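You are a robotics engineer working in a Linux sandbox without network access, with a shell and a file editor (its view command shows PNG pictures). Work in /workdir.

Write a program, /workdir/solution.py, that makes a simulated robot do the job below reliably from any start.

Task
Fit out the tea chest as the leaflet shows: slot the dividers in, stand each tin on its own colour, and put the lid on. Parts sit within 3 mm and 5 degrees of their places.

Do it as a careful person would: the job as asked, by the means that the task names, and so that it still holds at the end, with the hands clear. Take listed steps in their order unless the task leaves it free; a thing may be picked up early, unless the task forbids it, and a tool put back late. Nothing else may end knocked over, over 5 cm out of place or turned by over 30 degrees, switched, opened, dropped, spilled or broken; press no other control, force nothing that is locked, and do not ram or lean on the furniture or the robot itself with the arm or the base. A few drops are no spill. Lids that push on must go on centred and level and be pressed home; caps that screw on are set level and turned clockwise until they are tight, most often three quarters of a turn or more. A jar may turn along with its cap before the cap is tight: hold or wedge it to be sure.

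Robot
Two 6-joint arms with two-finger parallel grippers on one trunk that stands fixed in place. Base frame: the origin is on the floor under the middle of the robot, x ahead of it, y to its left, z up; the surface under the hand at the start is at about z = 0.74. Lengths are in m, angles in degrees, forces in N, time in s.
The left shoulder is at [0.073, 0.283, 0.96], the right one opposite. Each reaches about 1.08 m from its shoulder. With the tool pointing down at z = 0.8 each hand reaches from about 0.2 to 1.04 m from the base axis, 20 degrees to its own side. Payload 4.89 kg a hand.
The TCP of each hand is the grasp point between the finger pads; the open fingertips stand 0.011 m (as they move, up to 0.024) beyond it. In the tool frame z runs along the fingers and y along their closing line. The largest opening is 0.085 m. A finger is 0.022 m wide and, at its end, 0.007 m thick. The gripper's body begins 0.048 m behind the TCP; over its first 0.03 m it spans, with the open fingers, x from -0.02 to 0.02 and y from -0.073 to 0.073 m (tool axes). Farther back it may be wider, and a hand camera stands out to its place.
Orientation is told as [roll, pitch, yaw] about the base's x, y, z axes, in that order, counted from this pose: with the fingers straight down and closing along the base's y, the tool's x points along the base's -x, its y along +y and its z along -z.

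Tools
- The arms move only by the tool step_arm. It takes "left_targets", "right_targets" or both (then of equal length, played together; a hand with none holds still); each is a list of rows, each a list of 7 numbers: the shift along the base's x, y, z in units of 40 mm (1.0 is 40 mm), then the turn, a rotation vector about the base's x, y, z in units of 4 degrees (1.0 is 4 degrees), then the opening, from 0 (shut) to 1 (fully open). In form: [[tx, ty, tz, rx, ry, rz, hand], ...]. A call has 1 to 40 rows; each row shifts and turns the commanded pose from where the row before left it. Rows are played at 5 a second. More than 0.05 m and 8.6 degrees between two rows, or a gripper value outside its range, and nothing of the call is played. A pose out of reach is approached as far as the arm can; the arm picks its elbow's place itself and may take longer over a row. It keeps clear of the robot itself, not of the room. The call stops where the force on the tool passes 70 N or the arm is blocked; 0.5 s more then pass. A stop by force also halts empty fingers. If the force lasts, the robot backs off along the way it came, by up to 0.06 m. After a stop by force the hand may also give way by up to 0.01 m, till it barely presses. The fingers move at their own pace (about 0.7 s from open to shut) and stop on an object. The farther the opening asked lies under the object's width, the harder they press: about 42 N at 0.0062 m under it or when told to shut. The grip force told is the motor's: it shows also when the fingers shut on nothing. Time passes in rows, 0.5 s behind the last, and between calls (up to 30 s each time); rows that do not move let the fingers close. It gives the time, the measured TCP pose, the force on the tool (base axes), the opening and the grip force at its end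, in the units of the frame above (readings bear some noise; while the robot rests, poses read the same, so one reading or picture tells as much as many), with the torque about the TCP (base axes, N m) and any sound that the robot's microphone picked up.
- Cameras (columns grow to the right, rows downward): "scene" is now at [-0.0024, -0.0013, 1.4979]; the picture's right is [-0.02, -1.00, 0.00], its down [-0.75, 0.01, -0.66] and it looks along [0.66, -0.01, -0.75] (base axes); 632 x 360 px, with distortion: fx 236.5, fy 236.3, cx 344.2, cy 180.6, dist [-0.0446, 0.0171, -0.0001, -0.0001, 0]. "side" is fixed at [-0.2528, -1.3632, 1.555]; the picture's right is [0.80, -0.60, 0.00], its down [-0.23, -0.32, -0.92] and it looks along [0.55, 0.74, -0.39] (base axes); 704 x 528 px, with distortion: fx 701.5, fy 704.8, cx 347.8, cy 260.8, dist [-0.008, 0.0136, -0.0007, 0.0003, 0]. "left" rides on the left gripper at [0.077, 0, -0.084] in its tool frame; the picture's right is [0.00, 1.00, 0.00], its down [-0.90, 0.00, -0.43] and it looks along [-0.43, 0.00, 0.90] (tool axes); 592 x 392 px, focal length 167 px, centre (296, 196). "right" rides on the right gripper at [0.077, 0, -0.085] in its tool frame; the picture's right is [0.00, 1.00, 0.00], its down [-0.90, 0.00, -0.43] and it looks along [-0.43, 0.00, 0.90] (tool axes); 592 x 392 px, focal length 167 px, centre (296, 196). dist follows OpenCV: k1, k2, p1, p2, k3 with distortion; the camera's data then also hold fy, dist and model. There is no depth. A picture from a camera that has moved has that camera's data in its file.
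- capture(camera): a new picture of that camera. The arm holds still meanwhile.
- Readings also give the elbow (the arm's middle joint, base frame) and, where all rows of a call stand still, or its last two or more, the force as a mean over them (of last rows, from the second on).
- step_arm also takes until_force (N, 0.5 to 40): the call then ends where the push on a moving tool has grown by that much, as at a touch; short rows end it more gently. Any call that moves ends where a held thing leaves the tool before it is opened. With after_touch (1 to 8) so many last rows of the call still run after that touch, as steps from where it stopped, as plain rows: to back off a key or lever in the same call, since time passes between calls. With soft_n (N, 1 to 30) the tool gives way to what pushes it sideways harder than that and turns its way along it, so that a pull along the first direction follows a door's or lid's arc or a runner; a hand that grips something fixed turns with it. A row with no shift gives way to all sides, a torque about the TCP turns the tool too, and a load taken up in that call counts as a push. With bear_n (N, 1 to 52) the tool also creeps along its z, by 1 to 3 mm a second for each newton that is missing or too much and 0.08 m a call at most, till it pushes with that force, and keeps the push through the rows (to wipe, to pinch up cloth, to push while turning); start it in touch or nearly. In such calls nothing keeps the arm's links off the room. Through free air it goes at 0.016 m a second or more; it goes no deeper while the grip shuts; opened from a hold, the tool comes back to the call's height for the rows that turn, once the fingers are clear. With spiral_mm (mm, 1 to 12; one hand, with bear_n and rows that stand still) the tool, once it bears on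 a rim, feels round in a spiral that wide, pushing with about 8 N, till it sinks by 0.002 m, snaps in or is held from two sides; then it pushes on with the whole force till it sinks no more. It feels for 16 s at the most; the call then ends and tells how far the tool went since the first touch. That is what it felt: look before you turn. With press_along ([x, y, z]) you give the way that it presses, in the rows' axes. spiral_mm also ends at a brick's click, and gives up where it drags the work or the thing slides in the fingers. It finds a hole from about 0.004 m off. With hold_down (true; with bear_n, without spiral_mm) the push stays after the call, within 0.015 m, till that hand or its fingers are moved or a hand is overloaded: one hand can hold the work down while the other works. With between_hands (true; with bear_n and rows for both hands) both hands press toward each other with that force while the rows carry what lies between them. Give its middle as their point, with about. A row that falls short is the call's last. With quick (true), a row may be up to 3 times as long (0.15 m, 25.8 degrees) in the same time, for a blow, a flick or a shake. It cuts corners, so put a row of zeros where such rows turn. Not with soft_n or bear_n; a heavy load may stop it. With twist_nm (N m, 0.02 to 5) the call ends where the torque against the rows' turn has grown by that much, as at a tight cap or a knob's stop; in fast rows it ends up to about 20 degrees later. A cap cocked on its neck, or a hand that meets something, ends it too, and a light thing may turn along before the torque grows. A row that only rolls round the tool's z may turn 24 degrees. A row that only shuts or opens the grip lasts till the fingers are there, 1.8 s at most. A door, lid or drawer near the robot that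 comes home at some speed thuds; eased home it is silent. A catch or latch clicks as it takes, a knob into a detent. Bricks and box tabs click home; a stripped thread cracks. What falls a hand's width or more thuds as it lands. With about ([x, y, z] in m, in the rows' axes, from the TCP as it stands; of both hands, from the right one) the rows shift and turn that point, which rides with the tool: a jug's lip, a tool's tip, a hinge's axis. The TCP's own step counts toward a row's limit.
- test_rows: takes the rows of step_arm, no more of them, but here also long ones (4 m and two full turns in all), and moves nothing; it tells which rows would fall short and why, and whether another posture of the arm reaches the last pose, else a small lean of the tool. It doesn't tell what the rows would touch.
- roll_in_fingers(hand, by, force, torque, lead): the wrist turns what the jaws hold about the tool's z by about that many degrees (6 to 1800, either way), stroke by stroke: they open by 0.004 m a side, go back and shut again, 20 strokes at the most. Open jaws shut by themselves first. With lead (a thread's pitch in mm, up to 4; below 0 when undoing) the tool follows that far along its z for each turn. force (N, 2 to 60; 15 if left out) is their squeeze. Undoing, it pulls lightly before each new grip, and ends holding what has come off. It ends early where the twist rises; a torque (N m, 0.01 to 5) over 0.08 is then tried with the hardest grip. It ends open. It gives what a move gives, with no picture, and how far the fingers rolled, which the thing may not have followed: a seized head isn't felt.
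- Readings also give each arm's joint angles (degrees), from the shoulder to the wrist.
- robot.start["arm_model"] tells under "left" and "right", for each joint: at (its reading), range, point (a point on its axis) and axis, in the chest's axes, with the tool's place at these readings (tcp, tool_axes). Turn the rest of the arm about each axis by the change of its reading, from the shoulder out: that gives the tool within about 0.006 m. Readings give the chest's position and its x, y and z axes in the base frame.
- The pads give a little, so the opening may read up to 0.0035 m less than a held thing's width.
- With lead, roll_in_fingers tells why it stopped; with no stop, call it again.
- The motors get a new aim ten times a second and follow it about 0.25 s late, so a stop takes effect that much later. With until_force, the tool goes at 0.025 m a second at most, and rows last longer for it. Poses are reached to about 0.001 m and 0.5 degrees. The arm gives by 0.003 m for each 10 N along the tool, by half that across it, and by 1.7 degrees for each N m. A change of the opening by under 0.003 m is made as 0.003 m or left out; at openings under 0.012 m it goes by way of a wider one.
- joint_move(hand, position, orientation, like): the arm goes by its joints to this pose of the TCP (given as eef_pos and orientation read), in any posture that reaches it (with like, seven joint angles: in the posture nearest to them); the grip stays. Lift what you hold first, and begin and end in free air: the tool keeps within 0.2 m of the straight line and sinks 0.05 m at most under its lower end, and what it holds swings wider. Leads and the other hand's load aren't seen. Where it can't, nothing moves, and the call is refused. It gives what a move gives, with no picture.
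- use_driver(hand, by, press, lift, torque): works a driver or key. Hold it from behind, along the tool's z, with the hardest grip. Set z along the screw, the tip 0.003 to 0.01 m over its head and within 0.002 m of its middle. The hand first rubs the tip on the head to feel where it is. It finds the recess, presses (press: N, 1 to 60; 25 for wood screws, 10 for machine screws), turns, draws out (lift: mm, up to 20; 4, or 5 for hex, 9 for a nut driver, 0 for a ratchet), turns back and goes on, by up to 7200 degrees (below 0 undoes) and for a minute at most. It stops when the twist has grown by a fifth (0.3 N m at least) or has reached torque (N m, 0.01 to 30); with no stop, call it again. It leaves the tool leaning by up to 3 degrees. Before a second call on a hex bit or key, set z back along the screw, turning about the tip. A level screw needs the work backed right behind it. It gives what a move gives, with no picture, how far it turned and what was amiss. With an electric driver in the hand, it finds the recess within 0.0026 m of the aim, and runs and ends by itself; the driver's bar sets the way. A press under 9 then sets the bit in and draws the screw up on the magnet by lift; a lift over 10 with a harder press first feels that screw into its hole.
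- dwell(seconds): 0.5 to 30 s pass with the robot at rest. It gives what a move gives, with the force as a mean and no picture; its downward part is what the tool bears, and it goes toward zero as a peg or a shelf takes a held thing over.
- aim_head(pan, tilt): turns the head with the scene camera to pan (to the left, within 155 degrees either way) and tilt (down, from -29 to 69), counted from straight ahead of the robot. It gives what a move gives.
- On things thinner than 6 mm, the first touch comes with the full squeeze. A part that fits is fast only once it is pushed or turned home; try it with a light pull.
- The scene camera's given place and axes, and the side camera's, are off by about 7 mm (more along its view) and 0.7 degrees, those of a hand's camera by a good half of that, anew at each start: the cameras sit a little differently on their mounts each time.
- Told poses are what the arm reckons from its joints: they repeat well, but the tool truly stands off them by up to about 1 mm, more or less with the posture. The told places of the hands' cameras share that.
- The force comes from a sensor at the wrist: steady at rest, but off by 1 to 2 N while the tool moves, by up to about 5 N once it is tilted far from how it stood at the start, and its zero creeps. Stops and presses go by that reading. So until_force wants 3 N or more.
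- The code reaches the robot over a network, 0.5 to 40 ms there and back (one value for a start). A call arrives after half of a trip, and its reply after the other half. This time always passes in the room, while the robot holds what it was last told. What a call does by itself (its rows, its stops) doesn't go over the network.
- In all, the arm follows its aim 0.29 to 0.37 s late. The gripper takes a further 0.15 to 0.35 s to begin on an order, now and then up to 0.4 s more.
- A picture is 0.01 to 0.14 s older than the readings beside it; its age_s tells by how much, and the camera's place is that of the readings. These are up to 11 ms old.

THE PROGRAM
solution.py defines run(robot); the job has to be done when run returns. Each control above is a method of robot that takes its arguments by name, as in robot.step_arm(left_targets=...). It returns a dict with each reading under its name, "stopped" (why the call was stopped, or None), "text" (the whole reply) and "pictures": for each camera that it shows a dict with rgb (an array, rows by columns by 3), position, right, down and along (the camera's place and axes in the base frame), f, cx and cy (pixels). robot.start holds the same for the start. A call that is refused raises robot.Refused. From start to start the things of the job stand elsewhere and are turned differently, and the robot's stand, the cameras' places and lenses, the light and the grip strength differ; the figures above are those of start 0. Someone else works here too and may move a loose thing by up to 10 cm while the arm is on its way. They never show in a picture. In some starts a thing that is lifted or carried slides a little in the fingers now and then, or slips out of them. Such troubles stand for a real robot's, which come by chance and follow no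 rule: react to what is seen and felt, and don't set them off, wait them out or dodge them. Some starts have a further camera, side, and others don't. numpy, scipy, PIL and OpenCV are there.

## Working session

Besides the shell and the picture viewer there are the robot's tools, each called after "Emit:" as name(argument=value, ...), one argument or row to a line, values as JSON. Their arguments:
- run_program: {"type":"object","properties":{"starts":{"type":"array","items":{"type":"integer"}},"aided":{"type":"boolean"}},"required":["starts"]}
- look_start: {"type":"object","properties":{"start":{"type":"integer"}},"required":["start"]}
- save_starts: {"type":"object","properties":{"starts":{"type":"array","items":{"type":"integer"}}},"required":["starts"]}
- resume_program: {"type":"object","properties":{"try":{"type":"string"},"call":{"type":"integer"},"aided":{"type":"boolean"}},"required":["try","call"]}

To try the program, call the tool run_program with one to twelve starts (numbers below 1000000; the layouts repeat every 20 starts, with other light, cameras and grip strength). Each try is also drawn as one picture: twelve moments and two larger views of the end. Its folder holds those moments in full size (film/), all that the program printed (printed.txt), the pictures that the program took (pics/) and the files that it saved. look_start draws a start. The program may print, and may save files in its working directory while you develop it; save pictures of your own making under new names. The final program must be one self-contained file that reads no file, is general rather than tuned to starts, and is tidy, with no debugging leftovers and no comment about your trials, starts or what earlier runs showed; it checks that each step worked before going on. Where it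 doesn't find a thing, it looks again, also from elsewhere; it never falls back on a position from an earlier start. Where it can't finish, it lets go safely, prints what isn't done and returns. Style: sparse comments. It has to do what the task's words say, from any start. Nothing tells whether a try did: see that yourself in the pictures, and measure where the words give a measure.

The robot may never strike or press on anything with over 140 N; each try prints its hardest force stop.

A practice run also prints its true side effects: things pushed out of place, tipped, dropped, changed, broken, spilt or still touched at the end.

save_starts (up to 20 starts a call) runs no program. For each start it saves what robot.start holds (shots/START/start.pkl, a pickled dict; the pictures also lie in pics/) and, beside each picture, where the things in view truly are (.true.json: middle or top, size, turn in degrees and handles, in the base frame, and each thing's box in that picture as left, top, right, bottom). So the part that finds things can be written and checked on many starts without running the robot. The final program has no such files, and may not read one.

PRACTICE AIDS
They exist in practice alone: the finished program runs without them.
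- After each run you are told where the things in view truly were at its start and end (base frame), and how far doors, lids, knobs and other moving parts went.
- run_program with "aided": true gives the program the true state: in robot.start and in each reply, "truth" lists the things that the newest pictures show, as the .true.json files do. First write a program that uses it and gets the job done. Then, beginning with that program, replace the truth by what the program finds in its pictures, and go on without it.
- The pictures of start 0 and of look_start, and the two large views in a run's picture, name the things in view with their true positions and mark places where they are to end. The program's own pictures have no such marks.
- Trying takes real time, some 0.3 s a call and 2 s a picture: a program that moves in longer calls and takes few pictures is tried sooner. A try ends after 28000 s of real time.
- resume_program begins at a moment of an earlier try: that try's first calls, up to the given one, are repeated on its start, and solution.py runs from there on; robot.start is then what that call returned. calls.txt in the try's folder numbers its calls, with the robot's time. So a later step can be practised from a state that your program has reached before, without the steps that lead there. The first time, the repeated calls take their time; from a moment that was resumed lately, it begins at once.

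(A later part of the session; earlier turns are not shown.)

```bash
cd /workdir && ls -la . src v | head -100 && cat mk.sh && cat src/a_vision.py
```

```text
.:
total 120
drwxr-xr-x  9 agent agent  4096 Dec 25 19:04 .
drwxr-xr-x 22 root  root   4096 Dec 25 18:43 ..
drwxr-xr-x  2 agent agent  4096 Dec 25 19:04 __pycache__
-rw-r--r--  1 agent agent   248 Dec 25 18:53 cal0.npy
-rw-r--r--  1 agent agent  3631 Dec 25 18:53 cal0.py
-rw-r--r--  1 agent agent   248 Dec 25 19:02 cal0f.npy
-rw-r--r--  1 agent agent  3623 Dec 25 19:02 cal0f.py
-rw-r--r--  1 agent agent  1360 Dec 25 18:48 lib0.py
-rw-r--r--  1 agent agent    94 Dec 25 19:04 mk.sh
-rw-r--r--  1 agent agent   694 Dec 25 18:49 mont.py
drwxr-xr-x  2 agent agent  4096 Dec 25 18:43 pics
-rw-r--r--  1 agent agent   619 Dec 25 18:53 r1.py
-rw-r--r--  1 agent agent   678 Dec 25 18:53 r2.py
-rw-r--r--  1 agent agent  1775 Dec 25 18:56 r3.py
-rw-r--r--  1 agent agent  1769 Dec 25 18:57 r4.py
-rw-r--r--  1 agent agent   873 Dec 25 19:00 r5.py
drwxr-xr-x  8 agent agent  4096 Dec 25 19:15 runs
drwxr-xr-x 22 agent agent  4096 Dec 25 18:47 shots
-rw-r--r--  1 agent agent   817 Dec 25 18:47 show_truth.py
-rw-r--r--  1 agent agent 24644 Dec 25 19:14 solution.py
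drwxr-xr-x  2 agent agent  4096 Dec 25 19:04 src
drwxr-xr-x  3 agent agent  4096 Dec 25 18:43 start0
-rw-r--r--  1 agent agent   618 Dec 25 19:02 t_off1.py
drwxr-xr-x  2 agent agent  4096 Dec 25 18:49 v

src:
total 48
drwxr-xr-x 2 agent agent  4096 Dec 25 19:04 .
drwxr-xr-x 9 agent agent  4096 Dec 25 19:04 ..
-rw-r--r-- 1 agent agent 20028 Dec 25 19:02 a_vision.py
-rw-r--r-- 1 agent agent  4139 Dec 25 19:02 b_arm.py
-rw-r--r-- 1 agent agent  4902 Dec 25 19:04 c_job.py
-rw-r--r-- 1 agent agent  2127 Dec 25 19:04 z_dev.py

v:
total 7472
drwxr-xr-x 2 agent agent    4096 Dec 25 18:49 .
drwxr-xr-x 9 agent agent    4096 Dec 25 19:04 ..
-rw-r--r-- 1 agent agent 1064753 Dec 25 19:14 a.png
-rw-r--r-- 1 agent agent 2802174 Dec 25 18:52 b.png
-rw-r--r-- 1 agent agent 3771684 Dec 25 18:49 c.png
cd /workdir; cat src/[a-y]_*.py src/z_dev.py > solution.py; python3 -m py_compile solution.py
"""Fits out the tea chest in the leaflet's order: long dividers, short dividers, tins row by row, lid.

Lengths are in metres and angles in degrees. The pose of a thing is [x, y, z of its foot, yaw].
"""
import cv2
import numpy as np
from scipy.optimize import least_squares, linear_sum_assignment
from scipy.spatial.transform import Rotation

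TABLE_Z = 0.74
TRAY_FLOOR = 0.004

CHEST_HALF = (0.105, 0.099)
LINER_HALF = (0.091, 0.085)
LIP_HALF = (0.0995, 0.0935)
FLOOR, SHOULDER, RIM = 0.008, 0.034, 0.0426
CELL_PITCH = np.array([0.062, 0.058])
PATCH_PITCH = np.array([0.06186, 0.05783])
PATCH_HALF = (0.0254, 0.0237)

DIVIDER_LENGTH = {"long": 0.189, "short": 0.177}
DIVIDER_HEIGHT, DIVIDER_THICKNESS = 0.032, 0.004
# Kind, middle and direction of each divider in the chest's frame.
SLOTS = [("long", 0, 0.029, 0), ("long", 0, -0.029, 0), ("short", 0.031, 0, 90), ("short", -0.031, 0, 90)]

TIN_RADIUS, TIN_HEIGHT = 0.022, 0.056
# Column, row and colour of each tea's patch, in the order of the leaflet.
TEAS = {
    "camomile": (1, 1, (140, 110, 22)),
    "ginger": (0, 1, (150, 70, 14)),
    "rooibos": (-1, 1, (112, 28, 18)),
    "assam": (1, 0, (36, 62, 104)),
    "sencha": (0, 0, (30, 88, 78)),
    "mint": (-1, 0, (46, 82, 28)),
    "oolong": (1, -1, (30, 28, 26)),
    "rose": (0, -1, (138, 82, 86)),
    "berry": (-1, -1, (56, 28, 60)),
}

LID_HALF = (0.105, 0.099)
LID_WALL, LID_HEIGHT, KNOB_TOP = 0.005, 0.039, 0.064

CREAM = np.array([150.0, 122.0, 88.0])
WOOD = np.array([132.0, 92.0, 57.0])
DIVIDER_COLOUR = {"long": np.array([66.0, 45.0, 34.0]), "short": np.array([165.0, 137.0, 108.0])}

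UP = np.array([0.0, 0.0, 1.0])


class Trouble(Exception):
    """Something that keeps the job from going on."""


# ---------------------------------------------------------------- geometry

def wrap(angle, period=360):
    return (angle + period / 2) % period - period / 2


def turn(yaw):
    c, s = np.cos(np.radians(yaw)), np.sin(np.radians(yaw))
    return np.array([[c, -s, 0], [s, c, 0], [0, 0, 1]])


def heading(yaw):
    return turn(yaw)[:, 0]


def to_world(pose, points):
    return np.asarray(points, float) @ turn(pose[3]).T + pose[:3]


def to_local(pose, points):
    return (np.asarray(points, float) - pose[:3]) @ turn(pose[3])


def compose(pose, x=0.0, y=0.0, z=0.0, yaw=0.0):
    return np.r_[to_world(pose, [x, y, z]), pose[3] + yaw]


def apart(a, b):
    return float(np.hypot(a[0] - b[0], a[1] - b[1]))


def cell_pose(chest, tea):
    return compose(chest, *(CELL_PITCH * TEAS[tea][:2]), FLOOR)


def slot_pose(chest, slot):
    _, x, y, yaw = slot
    return compose(chest, x, y, FLOOR, yaw)


def box(pose, half_x, half_y, height):
    return np.array(pose, float), np.array([-half_x, -half_y, 0]), np.array([half_x, half_y, height])


def divider_box(pose, kind):
    return box(pose, DIVIDER_LENGTH[kind] / 2 + 0.001, DIVIDER_THICKNESS, DIVIDER_HEIGHT + 0.001)


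def tin_boxes(pose):
    return [box(compose(pose, yaw=yaw), TIN_RADIUS + 0.002, 0.012, TIN_HEIGHT + 0.001) for yaw in (0, 45, 90, 135)]


def unblocked(eye, points, boxes):
    """Which points are seen from the eye past all the boxes."""
    clear = np.ones(len(points), bool)
    for pose, low, high in boxes:
        start = to_local(pose, eye)
        ray = to_local(pose, points) - start
        ray[np.abs(ray) < 1e-9] = 1e-9
        a, b = (low - start) / ray, (high - start) / ray
        enter, leave = np.minimum(a, b).max(1), np.maximum(a, b).min(1)
        clear &= (enter > leave) | (enter > 0.985) | (leave < 0)
    return clear


# ---------------------------------------------------------------- pictures

class View:
    """A picture with its camera. mount corrects the told place: a shift and a turn in the camera's axes."""

    def __init__(self, picture, mount=(0,) * 6, gain=1.0, opening=None):
        self.picture, self.opening = picture, opening
        self.rgb = picture["rgb"].astype(np.float32) * np.float32(gain)
        self.smooth = cv2.GaussianBlur(self.rgb, (0, 0), 0.7)
        u, _, v = np.linalg.svd(np.array([picture[axis] for axis in ("right", "down", "along")], float))
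        self.told_axes = u @ v
        self.remount(mount)

    def remount(self, mount):
        self.eye = np.asarray(self.picture["position"], float) + np.asarray(mount[:3]) @ self.told_axes
        self.axes = Rotation.from_rotvec(mount[3:], degrees=True).as_matrix() @ self.told_axes

    def project(self, points):
        picture = self.picture
        seen = (np.asarray(points, float) - self.eye) @ self.axes.T
        xy = seen[..., :2] / np.maximum(seen[..., 2:], 1e-4)
        if picture.get("dist") is not None:
            r2 = np.minimum((xy ** 2).sum(-1, keepdims=True), 3)
            xy = xy * (1 + picture["dist"][0] * r2 + picture["dist"][1] * r2 ** 2)
        return xy * [picture["f"], picture.get("fy", picture["f"])] + [picture["cx"] - 0.5, picture["cy"] - 0.5]

    def shows(self, pixels):
        """Which pixels lie in the picture and beside the camera's own gripper."""
        height, width = self.rgb.shape[:2]
        u, v = pixels[..., 0], pixels[..., 1]
        inside = (u > 4) & (u < width - 5) & (v > 4) & (v < height - 5)
        if self.opening is None:
            return inside
        f = self.picture["f"]
        x, y = np.abs(u - self.picture["cx"]) / f, (v - self.picture["cy"]) / f
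        past_tips = y < 0.04 + 0.8 * self.opening + 0.55 * np.maximum(x - 0.52, 0)
        between = (x < self.opening * 3.9 - 0.035) & (y < 0.7)
        return inside & (past_tips | between)

    def sample(self, pixels, sharp=False):
        grid = np.clip(pixels, -9, 9999).astype(np.float32).reshape(len(pixels), -1, 2)
        image = self.rgb if sharp else self.smooth
        colours = cv2.remap(image, grid[..., 0], grid[..., 1], cv2.INTER_LINEAR, borderMode=cv2.BORDER_REPLICATE)
        return colours.reshape(*pixels.shape[:-1], 3)

    def colour(self, points, boxes=()):
        """The median colour at those of the points that are in sight, or None."""
        pixels = self.project(points)
        seen = self.shows(pixels) & unblocked(self.eye, points, boxes)
        return np.median(self.sample(pixels[seen]), 0) if seen.sum() >= 3 else None

    def plan(self, middle, z, half, step):
        """The level plane at z as a map, x along the columns and y along the rows: points, colours, validity."""
        axis = np.arange(-round(half / step), round(half / step) + 1) * step
        x, y = np.meshgrid(middle[0] + axis, middle[1] + axis)
        points = np.stack([x, y, np.full_like(x, z)], -1)
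        pixels = self.project(points)
        return points, self.sample(pixels, sharp=True), self.shows(pixels)


def tint(rgb, light=0.3):
    """Colour features that depend little on shade."""
    logs = np.log(np.asarray(rgb, np.float32) + 8)
    return np.stack([logs[..., 0] - logs[..., 1], logs[..., 2] - logs[..., 1], light * logs.mean(-1)], -1)


def likeness(rgb, colour, spread, light=0.3):
    return np.exp(-((tint(rgb, light) - tint(colour, light)) ** 2).sum(-1) / (2 * spread ** 2))


# ---------------------------------------------------------------- edge fitting
# An edge model is an array of rows: point, tangent, outward direction, colour step outward (zeros: any step).

def edge_line(start, end, outward, contrast=(0, 0, 0), count=9):
    start, end = np.array(start, float), np.array(end, float)
    tangent = (end - start) / np.linalg.norm(end - start)
    step = np.array(contrast, float) / max(np.linalg.norm(contrast), 1e-9)
    return np.hstack([np.linspace(start, end, count), np.tile(np.r_[tangent, outward, step], (count, 1))])


def edge_rectangle(middle, half, contrast=(0, 0, 0), count=9, part=0.8):
    sides = []
    for outward in np.array([[1.0, 0, 0], [0, 1, 0], [-1, 0, 0], [0, -1, 0]]):
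        centre = middle + outward * [*half, 0]
        along = np.cross(UP, outward) * [*half, 0] * part
        sides.append(edge_line(centre - along, centre + along, outward, contrast, count))
    return np.vstack(sides)


class Sighting:
    """Where a picture shows the edges of a model, looked for within reach pixels of the given pose."""

    def __init__(self, view, edges, pose, reach, boxes=()):
        points = to_world(pose, edges[:, :3])
        pixels = view.project(points)
        seen = view.shows(pixels) & unblocked(view.eye, points, boxes)
        self.view, self.expected = view, int(seen.sum())
        edges, points, pixels = edges[seen], points[seen], pixels[seen]
        self.edges, self.pixels, self.normals = edges, pixels, pixels
        if not self.expected:
            return
        along, outward = (view.project(points + 1e-4 * edges[:, k:k + 3] @ turn(pose[3]).T) - pixels for k in (3, 6))
        along /= np.linalg.norm(along, axis=1, keepdims=True) + 1e-12
        normals = along[:, ::-1] * [1, -1]
        normals *= np.sign((normals * outward).sum(1, keepdims=True))
        offsets = np.arange(-reach - 0.75, reach + 0.76, 0.25)
        line = pixels[:, None] + offsets[:, None] * normals[:, None]
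        profile = sum(view.sample(line + shift * along[:, None]) for shift in (-1, 0, 1)) / 3
        slope, offsets = profile[:, 6:] - profile[:, :-6], offsets[3:-3]
        signed = (slope * edges[:, None, 9:]).sum(-1)
        strength = np.where(edges[:, 9:].any(1)[:, None], signed, np.linalg.norm(slope, axis=-1))
        peaks = np.zeros_like(strength)
        middle = strength[:, 1:-1]
        peaks[:, 1:-1] = middle * (middle >= strength[:, :-2]) * (middle >= strength[:, 2:])
        best = (peaks * (1 - 0.5 * (offsets / reach) ** 2)).argmax(1)
        top = peaks[np.arange(len(best)), best]
        weight = np.clip(strength - 0.7 * top[:, None], 0, None) * (np.abs(offsets - offsets[best, None]) < 1.6)
        shift = (weight * offsets).sum(1) / (weight.sum(1) + 1e-9)
        found = top > 3
        self.edges, self.normals = edges[found], normals[found]
        self.pixels = (pixels + shift[:, None] * normals)[found]

    def misses(self, pose):
        return ((self.view.project(to_world(pose, self.edges[:, :3])) - self.pixels) * self.normals).sum(1)

    def support(self, pose):
        return (np.abs(self.misses(pose)) < 0.8).sum() / max(self.expected, 1)


def fit_pose(views, model, pose, free=(0, 1, 3), reaches=(6, 4, 2.5, 2.5)):
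    """Fits the free parts of a pose. model(view, pose) gives edges and the boxes that may hide them.

    Returns the pose and the share of its visible edges that the pictures bear out.
    """
    pose, free = np.array(pose, float), list(free)
    unit = np.array([0.001, 0.001, 0.001, 0.5])[free]

    def shifted(change):
        result = pose.copy()
        result[free] += change * unit
        return result

    for reach in reaches:
        sightings = []
        for view in views:
            edges, boxes = model(view, pose)
            sightings.append(Sighting(view, edges, pose, reach, boxes))
        if sum(len(s.edges) for s in sightings) < 10:
            return pose, 0.0
        pose = shifted(least_squares(
            lambda change: np.concatenate([s.misses(shifted(change)) for s in sightings] + [0.02 * change]),
            np.zeros(len(free)), loss="cauchy", f_scale=reach / 6).x)
    return pose, min(s.support(pose) for s in sightings)


# ---------------------------------------------------------------- the chest

def chest_boxes(chest, slots=(), teas=()):
    boxes = []
    for axis, yaw in ((0, 0), (1, 90), (0, 180), (1, 270)):
        inner, outer = LINER_HALF[axis] - 0.0005, LIP_HALF[axis] - 0.001
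        wall = compose(compose(chest, yaw=yaw), (inner + outer) / 2)
        boxes.append(box(wall, (outer - inner) / 2, LIP_HALF[1 - axis], RIM))
    boxes += [divider_box(slot_pose(chest, slot), slot[0]) for slot in slots]
    return boxes + [part for tea in teas for part in tin_boxes(cell_pose(chest, tea))]


def chest_model(slots=(), teas=(), others=()):
    """The chest with these slots and cells filled; others are further boxes in the way."""
    parts = [edge_rectangle(np.r_[PATCH_PITCH * (column, row), FLOOR], PATCH_HALF, CREAM - colour, 7)
             for tea, (column, row, colour) in TEAS.items() if tea not in teas]
    if slots:
        parts.append(edge_rectangle(UP * RIM, LINER_HALF, count=36, part=0.93))
        parts.append(edge_rectangle(UP * SHOULDER, CHEST_HALF, count=24, part=0.93))
    edges = np.vstack(parts)
    return lambda view, pose: (edges, chest_boxes(pose, slots, teas) + list(others))


def chest_probes(teas):
    """Points of the chest and the colours that they show from above."""
    probes = []
    for tea, (column, row, colour) in TEAS.items():
        z, spread = (FLOOR + TIN_HEIGHT, 0.011) if tea in teas else (FLOOR, 0.014)
        probes += [(*(CELL_PITCH * (column, row) + (dx, dy)), z, *tint(colour))
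                   for dx in (-spread, spread) for dy in (-spread, spread)]
    rim = edge_rectangle(UP * RIM, np.add(LINER_HALF, 0.005), count=5)
    return np.array(probes + [(*point, *tint(WOOD)) for point in rim[:, :3]])


def correlation(seen, expected, weight):
    """Normalised correlation over the first axis, each colour feature about its own mean."""
    count = weight.sum(0) + 1e-6
    seen, expected = (weight * (a - (weight * a).sum(0) / count) for a in (seen, expected))
    energy = ((seen ** 2).sum((0, -1)) + 0.3) * ((expected ** 2).sum((0, -1)) + 0.3)
    return (seen * expected).sum((0, -1)) / np.sqrt(energy)


def chest_resemblance(view, chest, teas=(), boxes=()):
    probes = chest_probes(teas)
    points = to_world(chest, probes[:, :3])
    pixels = view.project(points)
    weight = view.shows(pixels) & unblocked(view.eye, points, boxes)
    return float(correlation(tint(view.sample(pixels)), probes[:, 3:], weight[:, None].astype(float)))


def search_chest(view, middle, foot, half, teas=(), yaws=np.arange(-180, 180, 10), step=0.006):
    """The pose near middle at which the picture is most like the chest, and how like it is."""
    probes, margin = chest_probes(teas), int(0.15 / step)
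    maps = {}
    for z in set(probes[:, 2]):
        points, rgb, valid = view.plan(middle, foot + z, half + margin * step, step)
        maps[z] = tint(cv2.blur(rgb, (3, 3))), valid[..., None].astype(np.float32)
    size = len(points) - 2 * margin
    best = (-1, None)
    for yaw in yaws:
        corners = np.round(probes[:, :3] @ turn(yaw).T / step).astype(int) + margin
        seen, weight = (np.array([maps[z][k][row:row + size, column:column + size]
                                  for z, (column, row, _) in zip(probes[:, 2], corners)]) for k in (0, 1))
        score = correlation(seen, probes[:, None, None, 3:].astype(np.float32), weight)
        score *= np.minimum(weight.mean((0, -1)) / 0.6, 1)
        row, column = np.unravel_index(score.argmax(), score.shape)
        if score[row, column] > best[0]:
            best = float(score[row, column]), np.r_[points[row + margin, column + margin, :2], foot, yaw]
    if step > 0.003:
        return search_chest(view, best[1], foot, 0.012, teas, best[1][3] + np.arange(-10, 11, 2), 0.002)
    return best[1], best[0]


def calibrate(views, chests):
    """The camera's mount and the chest's pose that agree with several views of the empty chest."""
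    model, state = chest_model(), np.r_[np.zeros(6), chests[-1]]
    unit = np.array([0.001] * 3 + [0.2] * 3 + [0.001] * 3 + [0.5])

    def misses(change):
        for view in views:
            view.remount((state + change * unit)[:6])
        return np.concatenate([s.misses((state + change * unit)[6:]) for s in sightings])

    for _ in range(3):
        sightings = [Sighting(view, model(view, chest)[0], chest, 2.5, chest_boxes(chest))
                     for view, chest in zip(views, chests)]
        state = state + unit * least_squares(misses, np.zeros(10), loss="cauchy", f_scale=0.5).x
        misses(np.zeros(10))
        chests = [state[6:]] * len(views)
    return state[:6], state[6:], min(s.support(state[6:]) for s in sightings)


def white_balance(views, chest):
    """The gains that bring the lines between the patches to their nominal colour."""
    lines = to_world(chest, edge_rectangle(UP * FLOOR, CELL_PITCH / 2, count=15, part=2)[:, :3])
    colours = [view.colour(lines, chest_boxes(chest)) for view in views]
    return CREAM / np.median([colour for colour in colours if colour is not None], 0)


# ---------------------------------------------------------------- dividers and lid

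def ridges(rgb, colour, step):
    """How much each place of a map looks like a narrow strip of wood of this colour."""
    rgb = cv2.GaussianBlur(rgb, (0, 0), 0.001 / step)
    warmth = np.maximum(rgb[..., 0] - 0.6 * rgb[..., 2], 0)
    size = int(0.012 / step) | 1
    above = cv2.morphologyEx(warmth, cv2.MORPH_TOPHAT, cv2.getStructuringElement(cv2.MORPH_ELLIPSE, (size, size)))
    return np.minimum(above / (warmth + 8) / 0.2, 1) * likeness(rgb, colour, 0.25)


def sweep(feature, points, lines, yaws, step, allowed):
    """The best place and yaw for a figure of weighted lines (start, end, weight) on a map, and its score."""
    radius = int(0.16 / step)
    dots = np.vstack([np.c_[np.linspace(start, end, 150), np.full(150, weight / 150)] for start, end, weight in lines])
    best = (-np.inf, None)
    for yaw in yaws:
        kernel = np.zeros((2 * radius + 1,) * 2, np.float32)
        columns, rows = np.round(dots[:, :2] @ turn(yaw)[:2, :2].T / step).astype(int).T + radius
        np.add.at(kernel, (rows, columns), dots[:, 2])
        score = cv2.filter2D(feature.astype(np.float32), -1, kernel, borderType=cv2.BORDER_CONSTANT) * allowed
        at = np.unravel_index(score.argmax(), score.shape)
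        if score[at] > best[0]:
            best = float(score[at]), np.r_[points[at], yaw]
    return best[1], best[0]


def outside(points, boxes, margin=0.0):
    """Which points lie, seen from above, beside all the boxes."""
    clear = np.ones(points.shape[:-1], bool)
    for pose, _, high in boxes:
        clear &= (np.abs(to_local(pose, points))[..., :2] > high[:2] + margin).any(-1)
    return clear


def search_divider(view, kind, middle, foot, half, avoid=(), yaws=np.arange(-90, 90, 1.5), step=0.0015):
    points, rgb, valid = view.plan(middle, foot + DIVIDER_HEIGHT, half, step)
    allowed = outside(points, avoid)
    end = DIVIDER_LENGTH[kind] / 2
    lines = [((-end, 0), (end, 0), 1)]
    lines += [((side * (end + 0.002), 0), (side * (end + 0.009), 0), -0.15) for side in (-1, 1)]
    pose, score = sweep(ridges(rgb, DIVIDER_COLOUR[kind], step) * valid * allowed, points, lines, yaws, step, allowed)
    return compose(pose, z=-DIVIDER_HEIGHT), score


def divider_model(kind):
    end, side, top = DIVIDER_LENGTH[kind] / 2, DIVIDER_THICKNESS / 2, DIVIDER_HEIGHT
    fall = (-1, -0.4, 0.2) if kind == "long" else (-1, -1, -1)
    parts = []
    for sign in (-1, 1):
        flank = edge_line((-end + 0.004, sign * side, top), (end - 0.004, sign * side, top), (0, sign, 0), fall, 50)
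        parts.append(flank[np.abs(np.abs(flank[:, 0]) - 0.031) > 0.006])
        parts.append(edge_line((sign * end, -0.0005, top), (sign * end, 0.0005, top), (sign, 0, 0), count=5))
    edges = np.vstack(parts)
    return lambda view, pose: (edges, ())


def search_lid(view, middle, foot, half, avoid=(), step=0.002):
    points, rgb, valid = view.plan(middle, foot + LID_HEIGHT, half, step)
    allowed = outside(points, avoid)
    x, y = np.subtract(LID_HALF, LID_WALL / 2)
    corners = [(x, y), (-x, y), (-x, -y), (x, -y)]
    lines = [(corners[k - 1], corners[k], 0.25) for k in range(4)]
    feature = ridges(rgb, WOOD, step) * valid * allowed
    pose, score = sweep(feature, points, lines, np.arange(-180, 0, 1.5), step, allowed)
    return compose(pose, z=-LID_HEIGHT), score


def lid_model(view, pose):
    inner = edge_rectangle(UP * LID_HEIGHT, np.subtract(LID_HALF, LID_WALL), (1, 0.3, -0.3), 30, 0.92)
    outer = edge_rectangle(UP * LID_HEIGHT, LID_HALF, (-1, -0.3, 0.1), 30, 0.92)
    return np.vstack([inner, outer]), [box(pose, 0.013, 0.013, KNOB_TOP)]
```

```bash
cd /workdir && cat src/b_arm.py src/c_job.py src/z_dev.py; cat mont.py; nproc; free -g
```

```text
# ---------------------------------------------------------------- the arms

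MAX_OPENING = 0.085
CAMERA_BACK, CAMERA_UP = 0.077, 0.084


class Lost(Exception):
    """The hand no longer holds what it carried."""


def tip_depth(opening):
    """How far the fingertips stand beyond the TCP."""
    return 0.024 - 0.013 * (opening / MAX_OPENING) ** 2.7


def attitude(angles):
    return Rotation.from_euler("xyz", angles, degrees=True)


class Arm:
    def __init__(self, robot, side):
        self.robot, self.side = robot, side
        self.mount, self.gain = np.zeros(6), 1.0
        self.asked_opening = MAX_OPENING
        self.holding = False
        self.read(robot.start)

    def read(self, reply):
        self.position = np.array(reply[self.side + "_eef_pos"], float)
        self.angles = np.array(reply[self.side + "_orientation"], float)
        self.opening = reply[self.side + "_width"]
        self.force = np.array(reply[self.side + "_wrist_force"], float)
        self.torque = np.array(reply[self.side + "_wrist_torque"], float)

    @property
    def pose(self):
        return np.r_[self.position, self.angles[2]]

    def rows(self, stops, stride, rest=0):
        """Rows from the measured pose through the stops, each [x, y, z, yaw] or [x, y, z, yaw, pitch, roll]."""
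        rows, here, hand = [], np.r_[self.position, self.angles], self.asked_opening / MAX_OPENING
        for stop in stops:
            there = np.r_[stop[:3], np.r_[stop[3:], 0, 0][2::-1]]
            count = max(np.linalg.norm((there - here)[:3]) / stride, np.linalg.norm((there - here)[3:]) / 7.5, 1)
            path = np.linspace(here, there, int(np.ceil(count)) + 1)
            for a, b in zip(path, path[1:]):
                spin = (attitude(b[3:]) * attitude(a[3:]).inv()).as_rotvec(degrees=True)
                rows.append([*((b - a)[:3] / 0.04).tolist(), *(spin / 4).tolist(), hand])
            here = there
        return rows + [[0.0] * 6 + [hand]] * rest

    def play(self, rows, **options):
        """Plays rows; tells why they were stopped, if they were."""
        for first in range(0, len(rows), 40):
            reply = self.robot.step_arm(**{self.side + "_targets": rows[first:first + 40]}, **options)
            self.read(reply)
            if reply["stopped"]:
                return reply["stopped"]
        return None

    def move(self, *stops, stride=0.03, rest=1):
        stopped = self.play(self.rows(stops, stride, rest))
        if stopped:
            raise Trouble(f"the {self.side} arm was stopped: {stopped}")

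    def settle(self, pose, within=0.0003):
        for _ in range(3):
            if np.abs(self.position - pose[:3]).max() < within and abs(self.angles[2] - pose[3]) < 0.15:
                return
            self.move(pose, stride=0.01, rest=2)

    def travel(self, stop, height):
        """Goes to a pose, crossing over at no less than this height."""
        stops = [stop]
        if apart(stop, self.position) > 0.012 or abs(stop[3] - self.angles[2]) > 8:
            if stop[2] < height:
                stops.insert(0, np.r_[stop[:2], height, stop[3:]])
            if self.position[2] < height - 0.003:
                stops.insert(0, np.r_[self.position[:2], height, self.angles[::-1]])
        self.move(*stops, rest=2)

    def lower(self, depth, force, stride):
        """Goes straight down until it has gone so far or touches; tells whether it touched."""
        hand, count = self.asked_opening / MAX_OPENING, int(np.ceil(depth / stride))
        return bool(self.play([[0, 0, -depth / count / 0.04, 0, 0, 0, hand]] * count, until_force=force))

    def set_opening(self, opening):
        self.asked_opening = float(opening)
        self.play(self.rows([], 0, rest=3))

    def look(self):
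        picture = self.robot.capture(camera=self.side)["pictures"][self.side]
        return View(picture, self.mount, self.gain, self.opening)

    def eye_at(self, eye, yaw=0.0, pitch=0.0, roll=0.0):
        """The stop that puts the hand's camera at this point."""
        return np.r_[eye + attitude([roll, pitch, yaw]).apply([CAMERA_BACK, 0, -CAMERA_UP]), yaw, pitch, roll]


class Job:
    def __init__(self, robot):
        self.robot = robot
        self.left, self.right = Arm(robot, "left"), Arm(robot, "right")
        self.table = TABLE_Z
        self.chest = None
        self.slots, self.teas = [], []

    def park(self, arm):
        side = 1 if arm is self.left else -1
        arm.travel([0.56, self.chest[1] + side * 0.31, self.table + 0.26, 0], self.table + 0.16)

    def calibrate(self, arm):
        views, chests = [], []
        for back, height, yaw, pitch in ((0.06, 0.22, 0, 0), (0.06, 0.18, 70, 0), (0, 0.22, 0, 15), (0.06, 0.18, -70, 0), (0.11, 0.15, 0, -22)):
            arm.move(arm.eye_at(np.r_[self.chest[:2], self.table + height] - back * heading(yaw), yaw, pitch), rest=3)
            view = arm.look()
            pose, score = search_chest(view, self.chest, self.table, 0.03, yaws=self.chest[3] + np.array([-10, 0, 10]))
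            pose, support = fit_pose([view], chest_model(), pose, (0, 1, 2, 3))
            log('calib view', pose, score, support)
            self.chest = pose
            views.append(view); chests.append(pose)
        arm.mount, self.chest, support = calibrate(views, chests)
        arm.gain = white_balance(views, self.chest)
        self.table = self.chest[2]
        log('mount', arm.mount, self.chest, support, arm.gain)

    def divider(self, slot):
        arm, kind = self.right, slot[0]
        arm.travel([self.rack[0] + 0.04, self.rack[1], self.table + 0.17, 0], self.table + 0.13)
        view = arm.look()
        pose, score = search_divider(view, kind, self.rack, self.table + TRAY_FLOOR, 0.22, [box(self.chest, *CHEST_HALF, RIM), box(self.lid, *LID_HALF, RIM)])
        log('divider coarse', pose, score)
        arm.asked_opening = 0.016
        arm.travel(compose(pose, z=0.075), self.table + 0.1)
        view = arm.look()
        pose, support = fit_pose([view], divider_model(kind), pose)
        log('divider fine', pose, support, fit_pose([view], divider_model(kind), pose, (0, 1, 2, 3)))
        grasp = compose(pose, z=DIVIDER_HEIGHT + 0.004)
        arm.move(compose(grasp, z=0.026)); arm.settle(compose(grasp, z=0.026))
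        arm.lower(0.026, 6, 0.005)
        arm.settle(grasp)
        arm.set_opening(0)
        arm.look()
        held = to_local(arm.pose, pose[:3])
        log('held', held)
        arm.move(compose(grasp, z=0.06), stride=0.012)
        arm.look()
        target = slot_pose(self.chest, slot)
        target[3] = wrap(target[3], 180)
        arm.travel(compose(target, *(-held + [0, 0, RIM - FLOOR + 0.004])), self.table + 0.115)
        view = arm.look()
        mine = compose(arm.pose, *held)
        mine, support = fit_pose([view], divider_model(kind), mine)
        log('in hand', to_local(arm.pose, mine[:3]), mine[3] - arm.pose[3], support, fit_pose([view], divider_model(kind), mine, (0, 1, 2, 3)))
        self.chest, support = fit_pose([view], chest_model(self.slots, others=[divider_box(mine, kind)]), self.chest)
        log('chest', self.chest, support)
        target = slot_pose(self.chest, slot)
        target[3] = wrap(target[3], 180)
        held = to_local(mine, arm.position)
        above = compose(target, *(held + [0, 0, RIM - FLOOR + 0.004]), arm.pose[3] - mine[3])
        arm.settle(above, 0.0002)
        self.left.look()
        arm.lower(0.012, 4, 0.001)
        arm.lower(0.030, 5, 0.002)
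        log('short of home', arm.position[2] - held[2] - target[2])
        arm.look()
        arm.set_opening(0.016)
        arm.move(compose(arm.pose, z=0.06))
        self.slots.append(slot)
        arm.look()

    def run(self):
        self.chest, score = search_chest(View(self.robot.start["pictures"]["scene"]), (0.62, 0), self.table, 0.3)
        self.park(self.right)
        self.calibrate(self.left)
        self.park(self.left)
        self.left.move([self.chest[0] + 0.04, self.chest[1] + 0.15, self.table + 0.2, 0], rest=2); self.left.look()
        self.left.move([self.chest[0] + 0.04, self.chest[1] + 0.28, self.table + 0.17, 0], rest=2); self.left.look()
        self.park(self.left)
        self.calibrate(self.right)
        self.left.travel(self.left.eye_at(np.r_[self.chest[0], self.chest[1] + 0.33, self.table + 0.16], -90, -15), self.table + 0.15)
        self.right.travel([0.66, self.chest[1] - 0.3, self.table + 0.24, 0], self.table + 0.15)
        view = self.right.look()
        self.lid, score = search_lid(view, self.right.position - [0.03, 0, 0], self.table + TRAY_FLOOR, 0.3, [box(self.chest, *CHEST_HALF, RIM)])
        log('lid', self.lid, score, fit_pose([view], lid_model, self.lid))
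        self.rack, score = search_divider(view, "short", self.right.position - [0.03, 0, 0], self.table + TRAY_FLOOR, 0.3, [box(self.chest, *CHEST_HALF, RIM), box(self.lid, *LID_HALF, RIM)])
        log('rack', self.rack, score)
        for slot in SLOTS:
            self.divider(slot)


def run(robot):
    Job(robot).run()


# ======================= practice only =======================
import pickle as _pickle, traceback as _tb
np.set_printoptions(precision=4, suppress=True, linewidth=200)
_S = dict(views=[], n=0, truth={}, t=0, last=None)
def log(*a):
    print(f"[{_S['n']} {_S['t']:.0f}s]", *[round(float(x), 4) if isinstance(x, (float, np.floating)) else x for x in a])
class _Spy:
    def __init__(s, r): s._r, s.start, s.Refused = r, r.start, r.Refused; s._truth(r.start)
    def _truth(s, o):
        for t in o.get('truth') or []:
            k = t['name']; v = (t['centre'], t['yaw'], t['tilt'])
            if 'divider' in k: continue
            old = _S['truth'].get(k)
            if old and np.linalg.norm(np.subtract(old[0], v[0])) > 0.0018: print('      TRUTH', k, old, '->', v)
            if not old or np.linalg.norm(np.subtract(old[0], v[0])) > 0.0018: _S['truth'][k] = v
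        _S['last'] = o.get('truth')
    def __getattr__(s, name):
        def call(**kw):
            o = getattr(s._r, name)(**kw); _S['n'] += 1; _S['t'] = o.get('time_s', _S['t'])
            if name == 'step_arm':
                h = 'left' if 'left_targets' in kw else 'right'
                known = ('time_s', 'left', 'right', 'chest', 'head')
                extra = [l for l in o['text'].split('\n') if not l.startswith(known)]
                print(f"   {_S['n']} {h[0]} {len(kw[h+'_targets'])}r", o[h+'_eef_pos'], o[h+'_orientation'], 'w', o[h+'_width'], o[h+'_gripper_force'], 'F', o[h+'_wrist_force'], o[h+'_wrist_torque'], *extra)
            s._truth(o)
            return o
        return call
_look = Arm.look
def _look2(self):
    v = _look(self)
    _S['views'].append(dict(n=_S['n'], side=self.side, picture=v.picture, mount=self.mount, gain=self.gain, opening=self.opening, pose=self.pose, truth=_S['last']))
    return v
Arm.look = _look2
_run = run
def run(robot):
    try: _run(_Spy(robot))
    except Exception: print(_tb.format_exc())
    finally:
        for v in _S['views']: v['picture'] = {k: x for k, x in v['picture'].items() if k != 'rgb'}
        _pickle.dump(_S['views'], open('views.pkl', 'wb'))
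        print('END')
import sys,cv2,numpy as np
# mont.py out cols scale rot files...
out,cols,sc,rot=sys.argv[1],int(sys.argv[2]),float(sys.argv[3]),int(sys.argv[4])
ims=[]
for f in sys.argv[5:]:
    im=cv2.imread(f)
    if rot: im=im[::-1,::-1].copy()
    im=cv2.resize(im,None,fx=sc,fy=sc,interpolation=cv2.INTER_CUBIC if sc>1 else cv2.INTER_AREA)
    cv2.putText(im,f.split('/')[-1][:-4],(5,20),0,.6,(0,255,255),1)
    ims.append(im)
H=max(i.shape[0] for i in ims);W=max(i.shape[1] for i in ims)
ims=[cv2.copyMakeBorder(i,0,H-i.shape[0],0,W-i.shape[1],0) for i in ims]
while len(ims)%cols: ims.append(np.zeros_like(ims[0]))
cv2.imwrite(out,np.vstack([np.hstack(ims[i:i+cols]) for i in range(0,len(ims),cols)]))
2
               total        used        free      shared  buff/cache   available
Mem:               3           0           3           0           0           3
Swap:              0           0           0
```

View /workdir/start0/pics/000_scene.png

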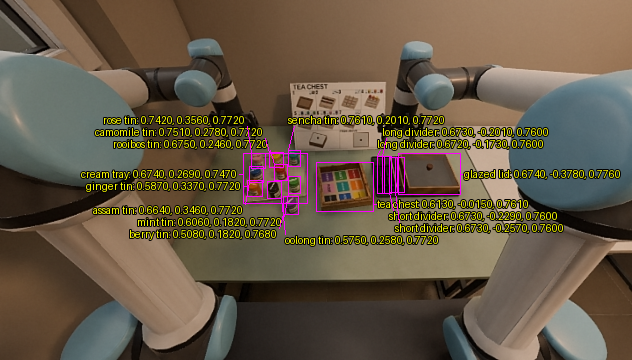

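```bash
cd /workdir && ls runs runs/*/pics | head -120; cat show_truth.py; python3 - <<'E'
import json,glob
f=sorted(glob.glob('shots/0/**/*.true.json',recursive=True))
print(f)
d=json.load(open([x for x in f if 'scene' in x][0]))
for t in (d if isinstance(d,list) else d.get('things',d)): print(t)
E
```

```text
runs:
002_start0
003_start0
004_start1
005_start1
006_start1
007_start1

runs/002_start0/pics:
000_left.json
000_left.png
000_right.json
000_right.png
000_scene.json
000_scene.png
000_side.json
000_side.png
002_left.json
002_left.png
004_right.json
004_right.png
006_right.json
006_right.png
009_right.json
009_right.png
011_right.json
011_right.png
013_right.json
013_right.png
015_right.json
015_right.png
018_right.json
018_right.png
020_right.json
020_right.png
022_right.json
022_right.png
025_right.json
025_right.png
027_right.json
027_right.png
030_right.json
030_right.png
032_right.json
032_right.png
034_right.json
034_right.png
037_right.json
037_right.png
039_right.json
039_right.png
041_left.json
041_left.png
043_left.json
043_left.png

runs/003_start0/pics:
000_left.json
000_left.png
000_right.json
000_right.png
000_scene.json
000_scene.png
000_side.json
000_side.png
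006_right.json
006_right.png
008_right.json
008_right.png
011_right.json
011_right.png
013_right.json
013_right.png
017_right.json
017_right.png
019_right.json
019_right.png
021_right.json
021_right.png
023_right.json
023_right.png
027_right.json
027_right.png
030_right.json
030_right.png
032_right.json
032_right.png
034_right.json
034_right.png
038_right.json
038_right.png
040_right.json
040_right.png
042_right.json
042_right.png
044_right.json
044_right.png
048_right.json
048_right.png
050_right.json
050_right.png
052_right.json
052_right.png
055_right.json
055_right.png
057_right.json
057_right.png
059_right.json
059_right.png
063_right.json
063_right.png

runs/004_start1/pics:
000_left.json
000_left.png
000_right.json
000_right.png
000_scene.json
000_scene.png
000_side.json
import json,pickle,glob
for s in range(20):
    T={}
    for f in glob.glob(f'shots/{s}/pics/*.true.json'):
        for t in json.load(open(f))['things']:
            T[(t['name'],tuple(t['centre']))]=t
    st=pickle.load(open(f'shots/{s}/start.pkl','rb'))
    print('---',s,list(st['pictures']),st['left_eef_pos'],st['right_eef_pos'],st['head pan, tilt'],st['chest position'],[ (p['rgb'].shape[:2],p['f']) for p in st['pictures'].values()])
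    for k,t in sorted(T.items()):
        if 'tin' in t['name'] and s>0: continue
        print('  ',t['name'],t['centre'],t['size'],t['yaw'],t['tilt'],t['foot_top_z'])
    print('   tins',[(t['name'][:-4],t['centre'][0],t['centre'][1],t['foot_top_z'][0]) for k,t in sorted(T.items()) if 'tin' in t['name']], set(tuple(t['size']) for k,t in T.items() if 'tin' in t['name']))
['shots/0/pics/000_left.true.json', 'shots/0/pics/000_right.true.json', 'shots/0/pics/000_scene.true.json', 'shots/0/pics/000_side.true.json']
{'name': 'tea chest', 'centre': [0.613, -0.015, 0.761], 'size': [0.21, 0.198, 0.043], 'yaw': -172.0, 'tilt': 0, 'foot_top_z': [0.74, 0.783], 'box': [316, 162, 373, 211]}
{'name': 'long divider', 'centre': [0.672, -0.173, 0.76], 'size': [0.189, 0.004, 0.032], 'yaw': 0.0, 'tilt': 0, 'foot_top_z': [0.744, 0.776], 'box': [377, 156, 384, 193]}
{'name': 'short divider', 'centre': [0.673, -0.229, 0.76], 'size': [0.177, 0.004, 0.032], 'yaw': 0.0, 'tilt': 0, 'foot_top_z': [0.744, 0.776], 'box': [389, 157, 397, 192]}
{'name': 'long divider', 'centre': [0.673, -0.201, 0.76], 'size': [0.189, 0.004, 0.032], 'yaw': 0.0, 'tilt': 0, 'foot_top_z': [0.744, 0.776], 'box': [382, 156, 391, 193]}
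{'name': 'short divider', 'centre': [0.673, -0.257, 0.76], 'size': [0.177, 0.004, 0.032], 'yaw': 0.0, 'tilt': 0, 'foot_top_z': [0.744, 0.776], 'box': [395, 157, 404, 192]}
{'name': 'rooibos tin', 'centre': [0.675, 0.246, 0.772], 'size': [0.044, 0.044, 0.056], 'yaw': -106.0, 'tilt': 0, 'foot_top_z': [0.744, 0.8], 'box': [274, 164, 287, 180]}
{'name': 'ginger tin', 'centre': [0.587, 0.337, 0.772], 'size': [0.044, 0.044, 0.056], 'yaw': -108.0, 'tilt': 0, 'foot_top_z': [0.744, 0.8], 'box': [247, 180, 262, 196]}
{'name': 'camomile tin', 'centre': [0.751, 0.278, 0.772], 'size': [0.044, 0.044, 0.056], 'yaw': -57.0, 'tilt': 0, 'foot_top_z': [0.744, 0.8], 'box': [269, 152, 283, 167]}
{'name': 'mint tin', 'centre': [0.606, 0.182, 0.772], 'size': [0.044, 0.044, 0.056], 'yaw': -74.0, 'tilt': 0, 'foot_top_z': [0.744, 0.8], 'box': [288, 176, 300, 193]}
{'name': 'sencha tin', 'centre': [0.761, 0.201, 0.772], 'size': [0.044, 0.044, 0.056], 'yaw': -108.0, 'tilt': 0, 'foot_top_z': [0.744, 0.8], 'box': [288, 150, 300, 166]}
{'name': 'assam tin', 'centre': [0.664, 0.346, 0.772], 'size': [0.044, 0.044, 0.056], 'yaw': -57.0, 'tilt': 0, 'foot_top_z': [0.744, 0.8], 'box': [249, 166, 263, 182]}
{'name': 'berry tin', 'centre': [0.508, 0.182, 0.768], 'size': [0.044, 0.044, 0.056], 'yaw': -42.0, 'tilt': 0, 'foot_top_z': [0.74, 0.796], 'box': [283, 196, 298, 214]}
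{'name': 'rose tin', 'centre': [0.742, 0.356, 0.772], 'size': [0.044, 0.044, 0.056], 'yaw': -74.0, 'tilt': 0, 'foot_top_z': [0.744, 0.8], 'box': [251, 153, 265, 168]}
{'name': 'oolong tin', 'centre': [0.575, 0.258, 0.772], 'size': [0.044, 0.044, 0.056], 'yaw': -16.0, 'tilt': 0, 'foot_top_z': [0.744, 0.8], 'box': [267, 181, 281, 198]}
{'name': 'glazed lid', 'centre': [0.674, -0.378, 0.776], 'size': [0.21, 0.198, 0.064], 'yaw': -90.0, 'tilt': 0, 'foot_top_z': [0.744, 0.808], 'box': [398, 153, 460, 194]}
{'name': 'cream tray', 'centre': [0.674, 0.269, 0.747], 'size': [0.25, 0.25, 0.014], 'yaw': -83.0, 'tilt': 0, 'foot_top_z': [0.74, 0.754], 'box': [243, 153, 307, 203]}
```

```bash
cd /workdir && ls runs/005_start1/pics/*.png runs/006_start1/pics/*.png runs/007_start1/pics/*.png | tr '\n' ' '; python3 mont.py v/a.png 2 1.5 1 runs/002_start0/pics/002_left.png runs/002_start0/pics/041_left.png runs/002_start0/pics/043_left.png runs/002_start0/pics/030_right.png
```

```text
runs/005_start1/pics/000_left.png runs/005_start1/pics/000_right.png runs/005_start1/pics/000_scene.png runs/005_start1/pics/000_side.png runs/006_start1/pics/000_left.png runs/006_start1/pics/000_right.png runs/006_start1/pics/000_scene.png runs/006_start1/pics/000_side.png runs/006_start1/pics/037_left.png runs/006_start1/pics/042_left.png runs/006_start1/pics/047_left.png runs/007_start1/pics/000_left.png runs/007_start1/pics/000_right.png runs/007_start1/pics/000_scene.png runs/007_start1/pics/000_side.png 
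```

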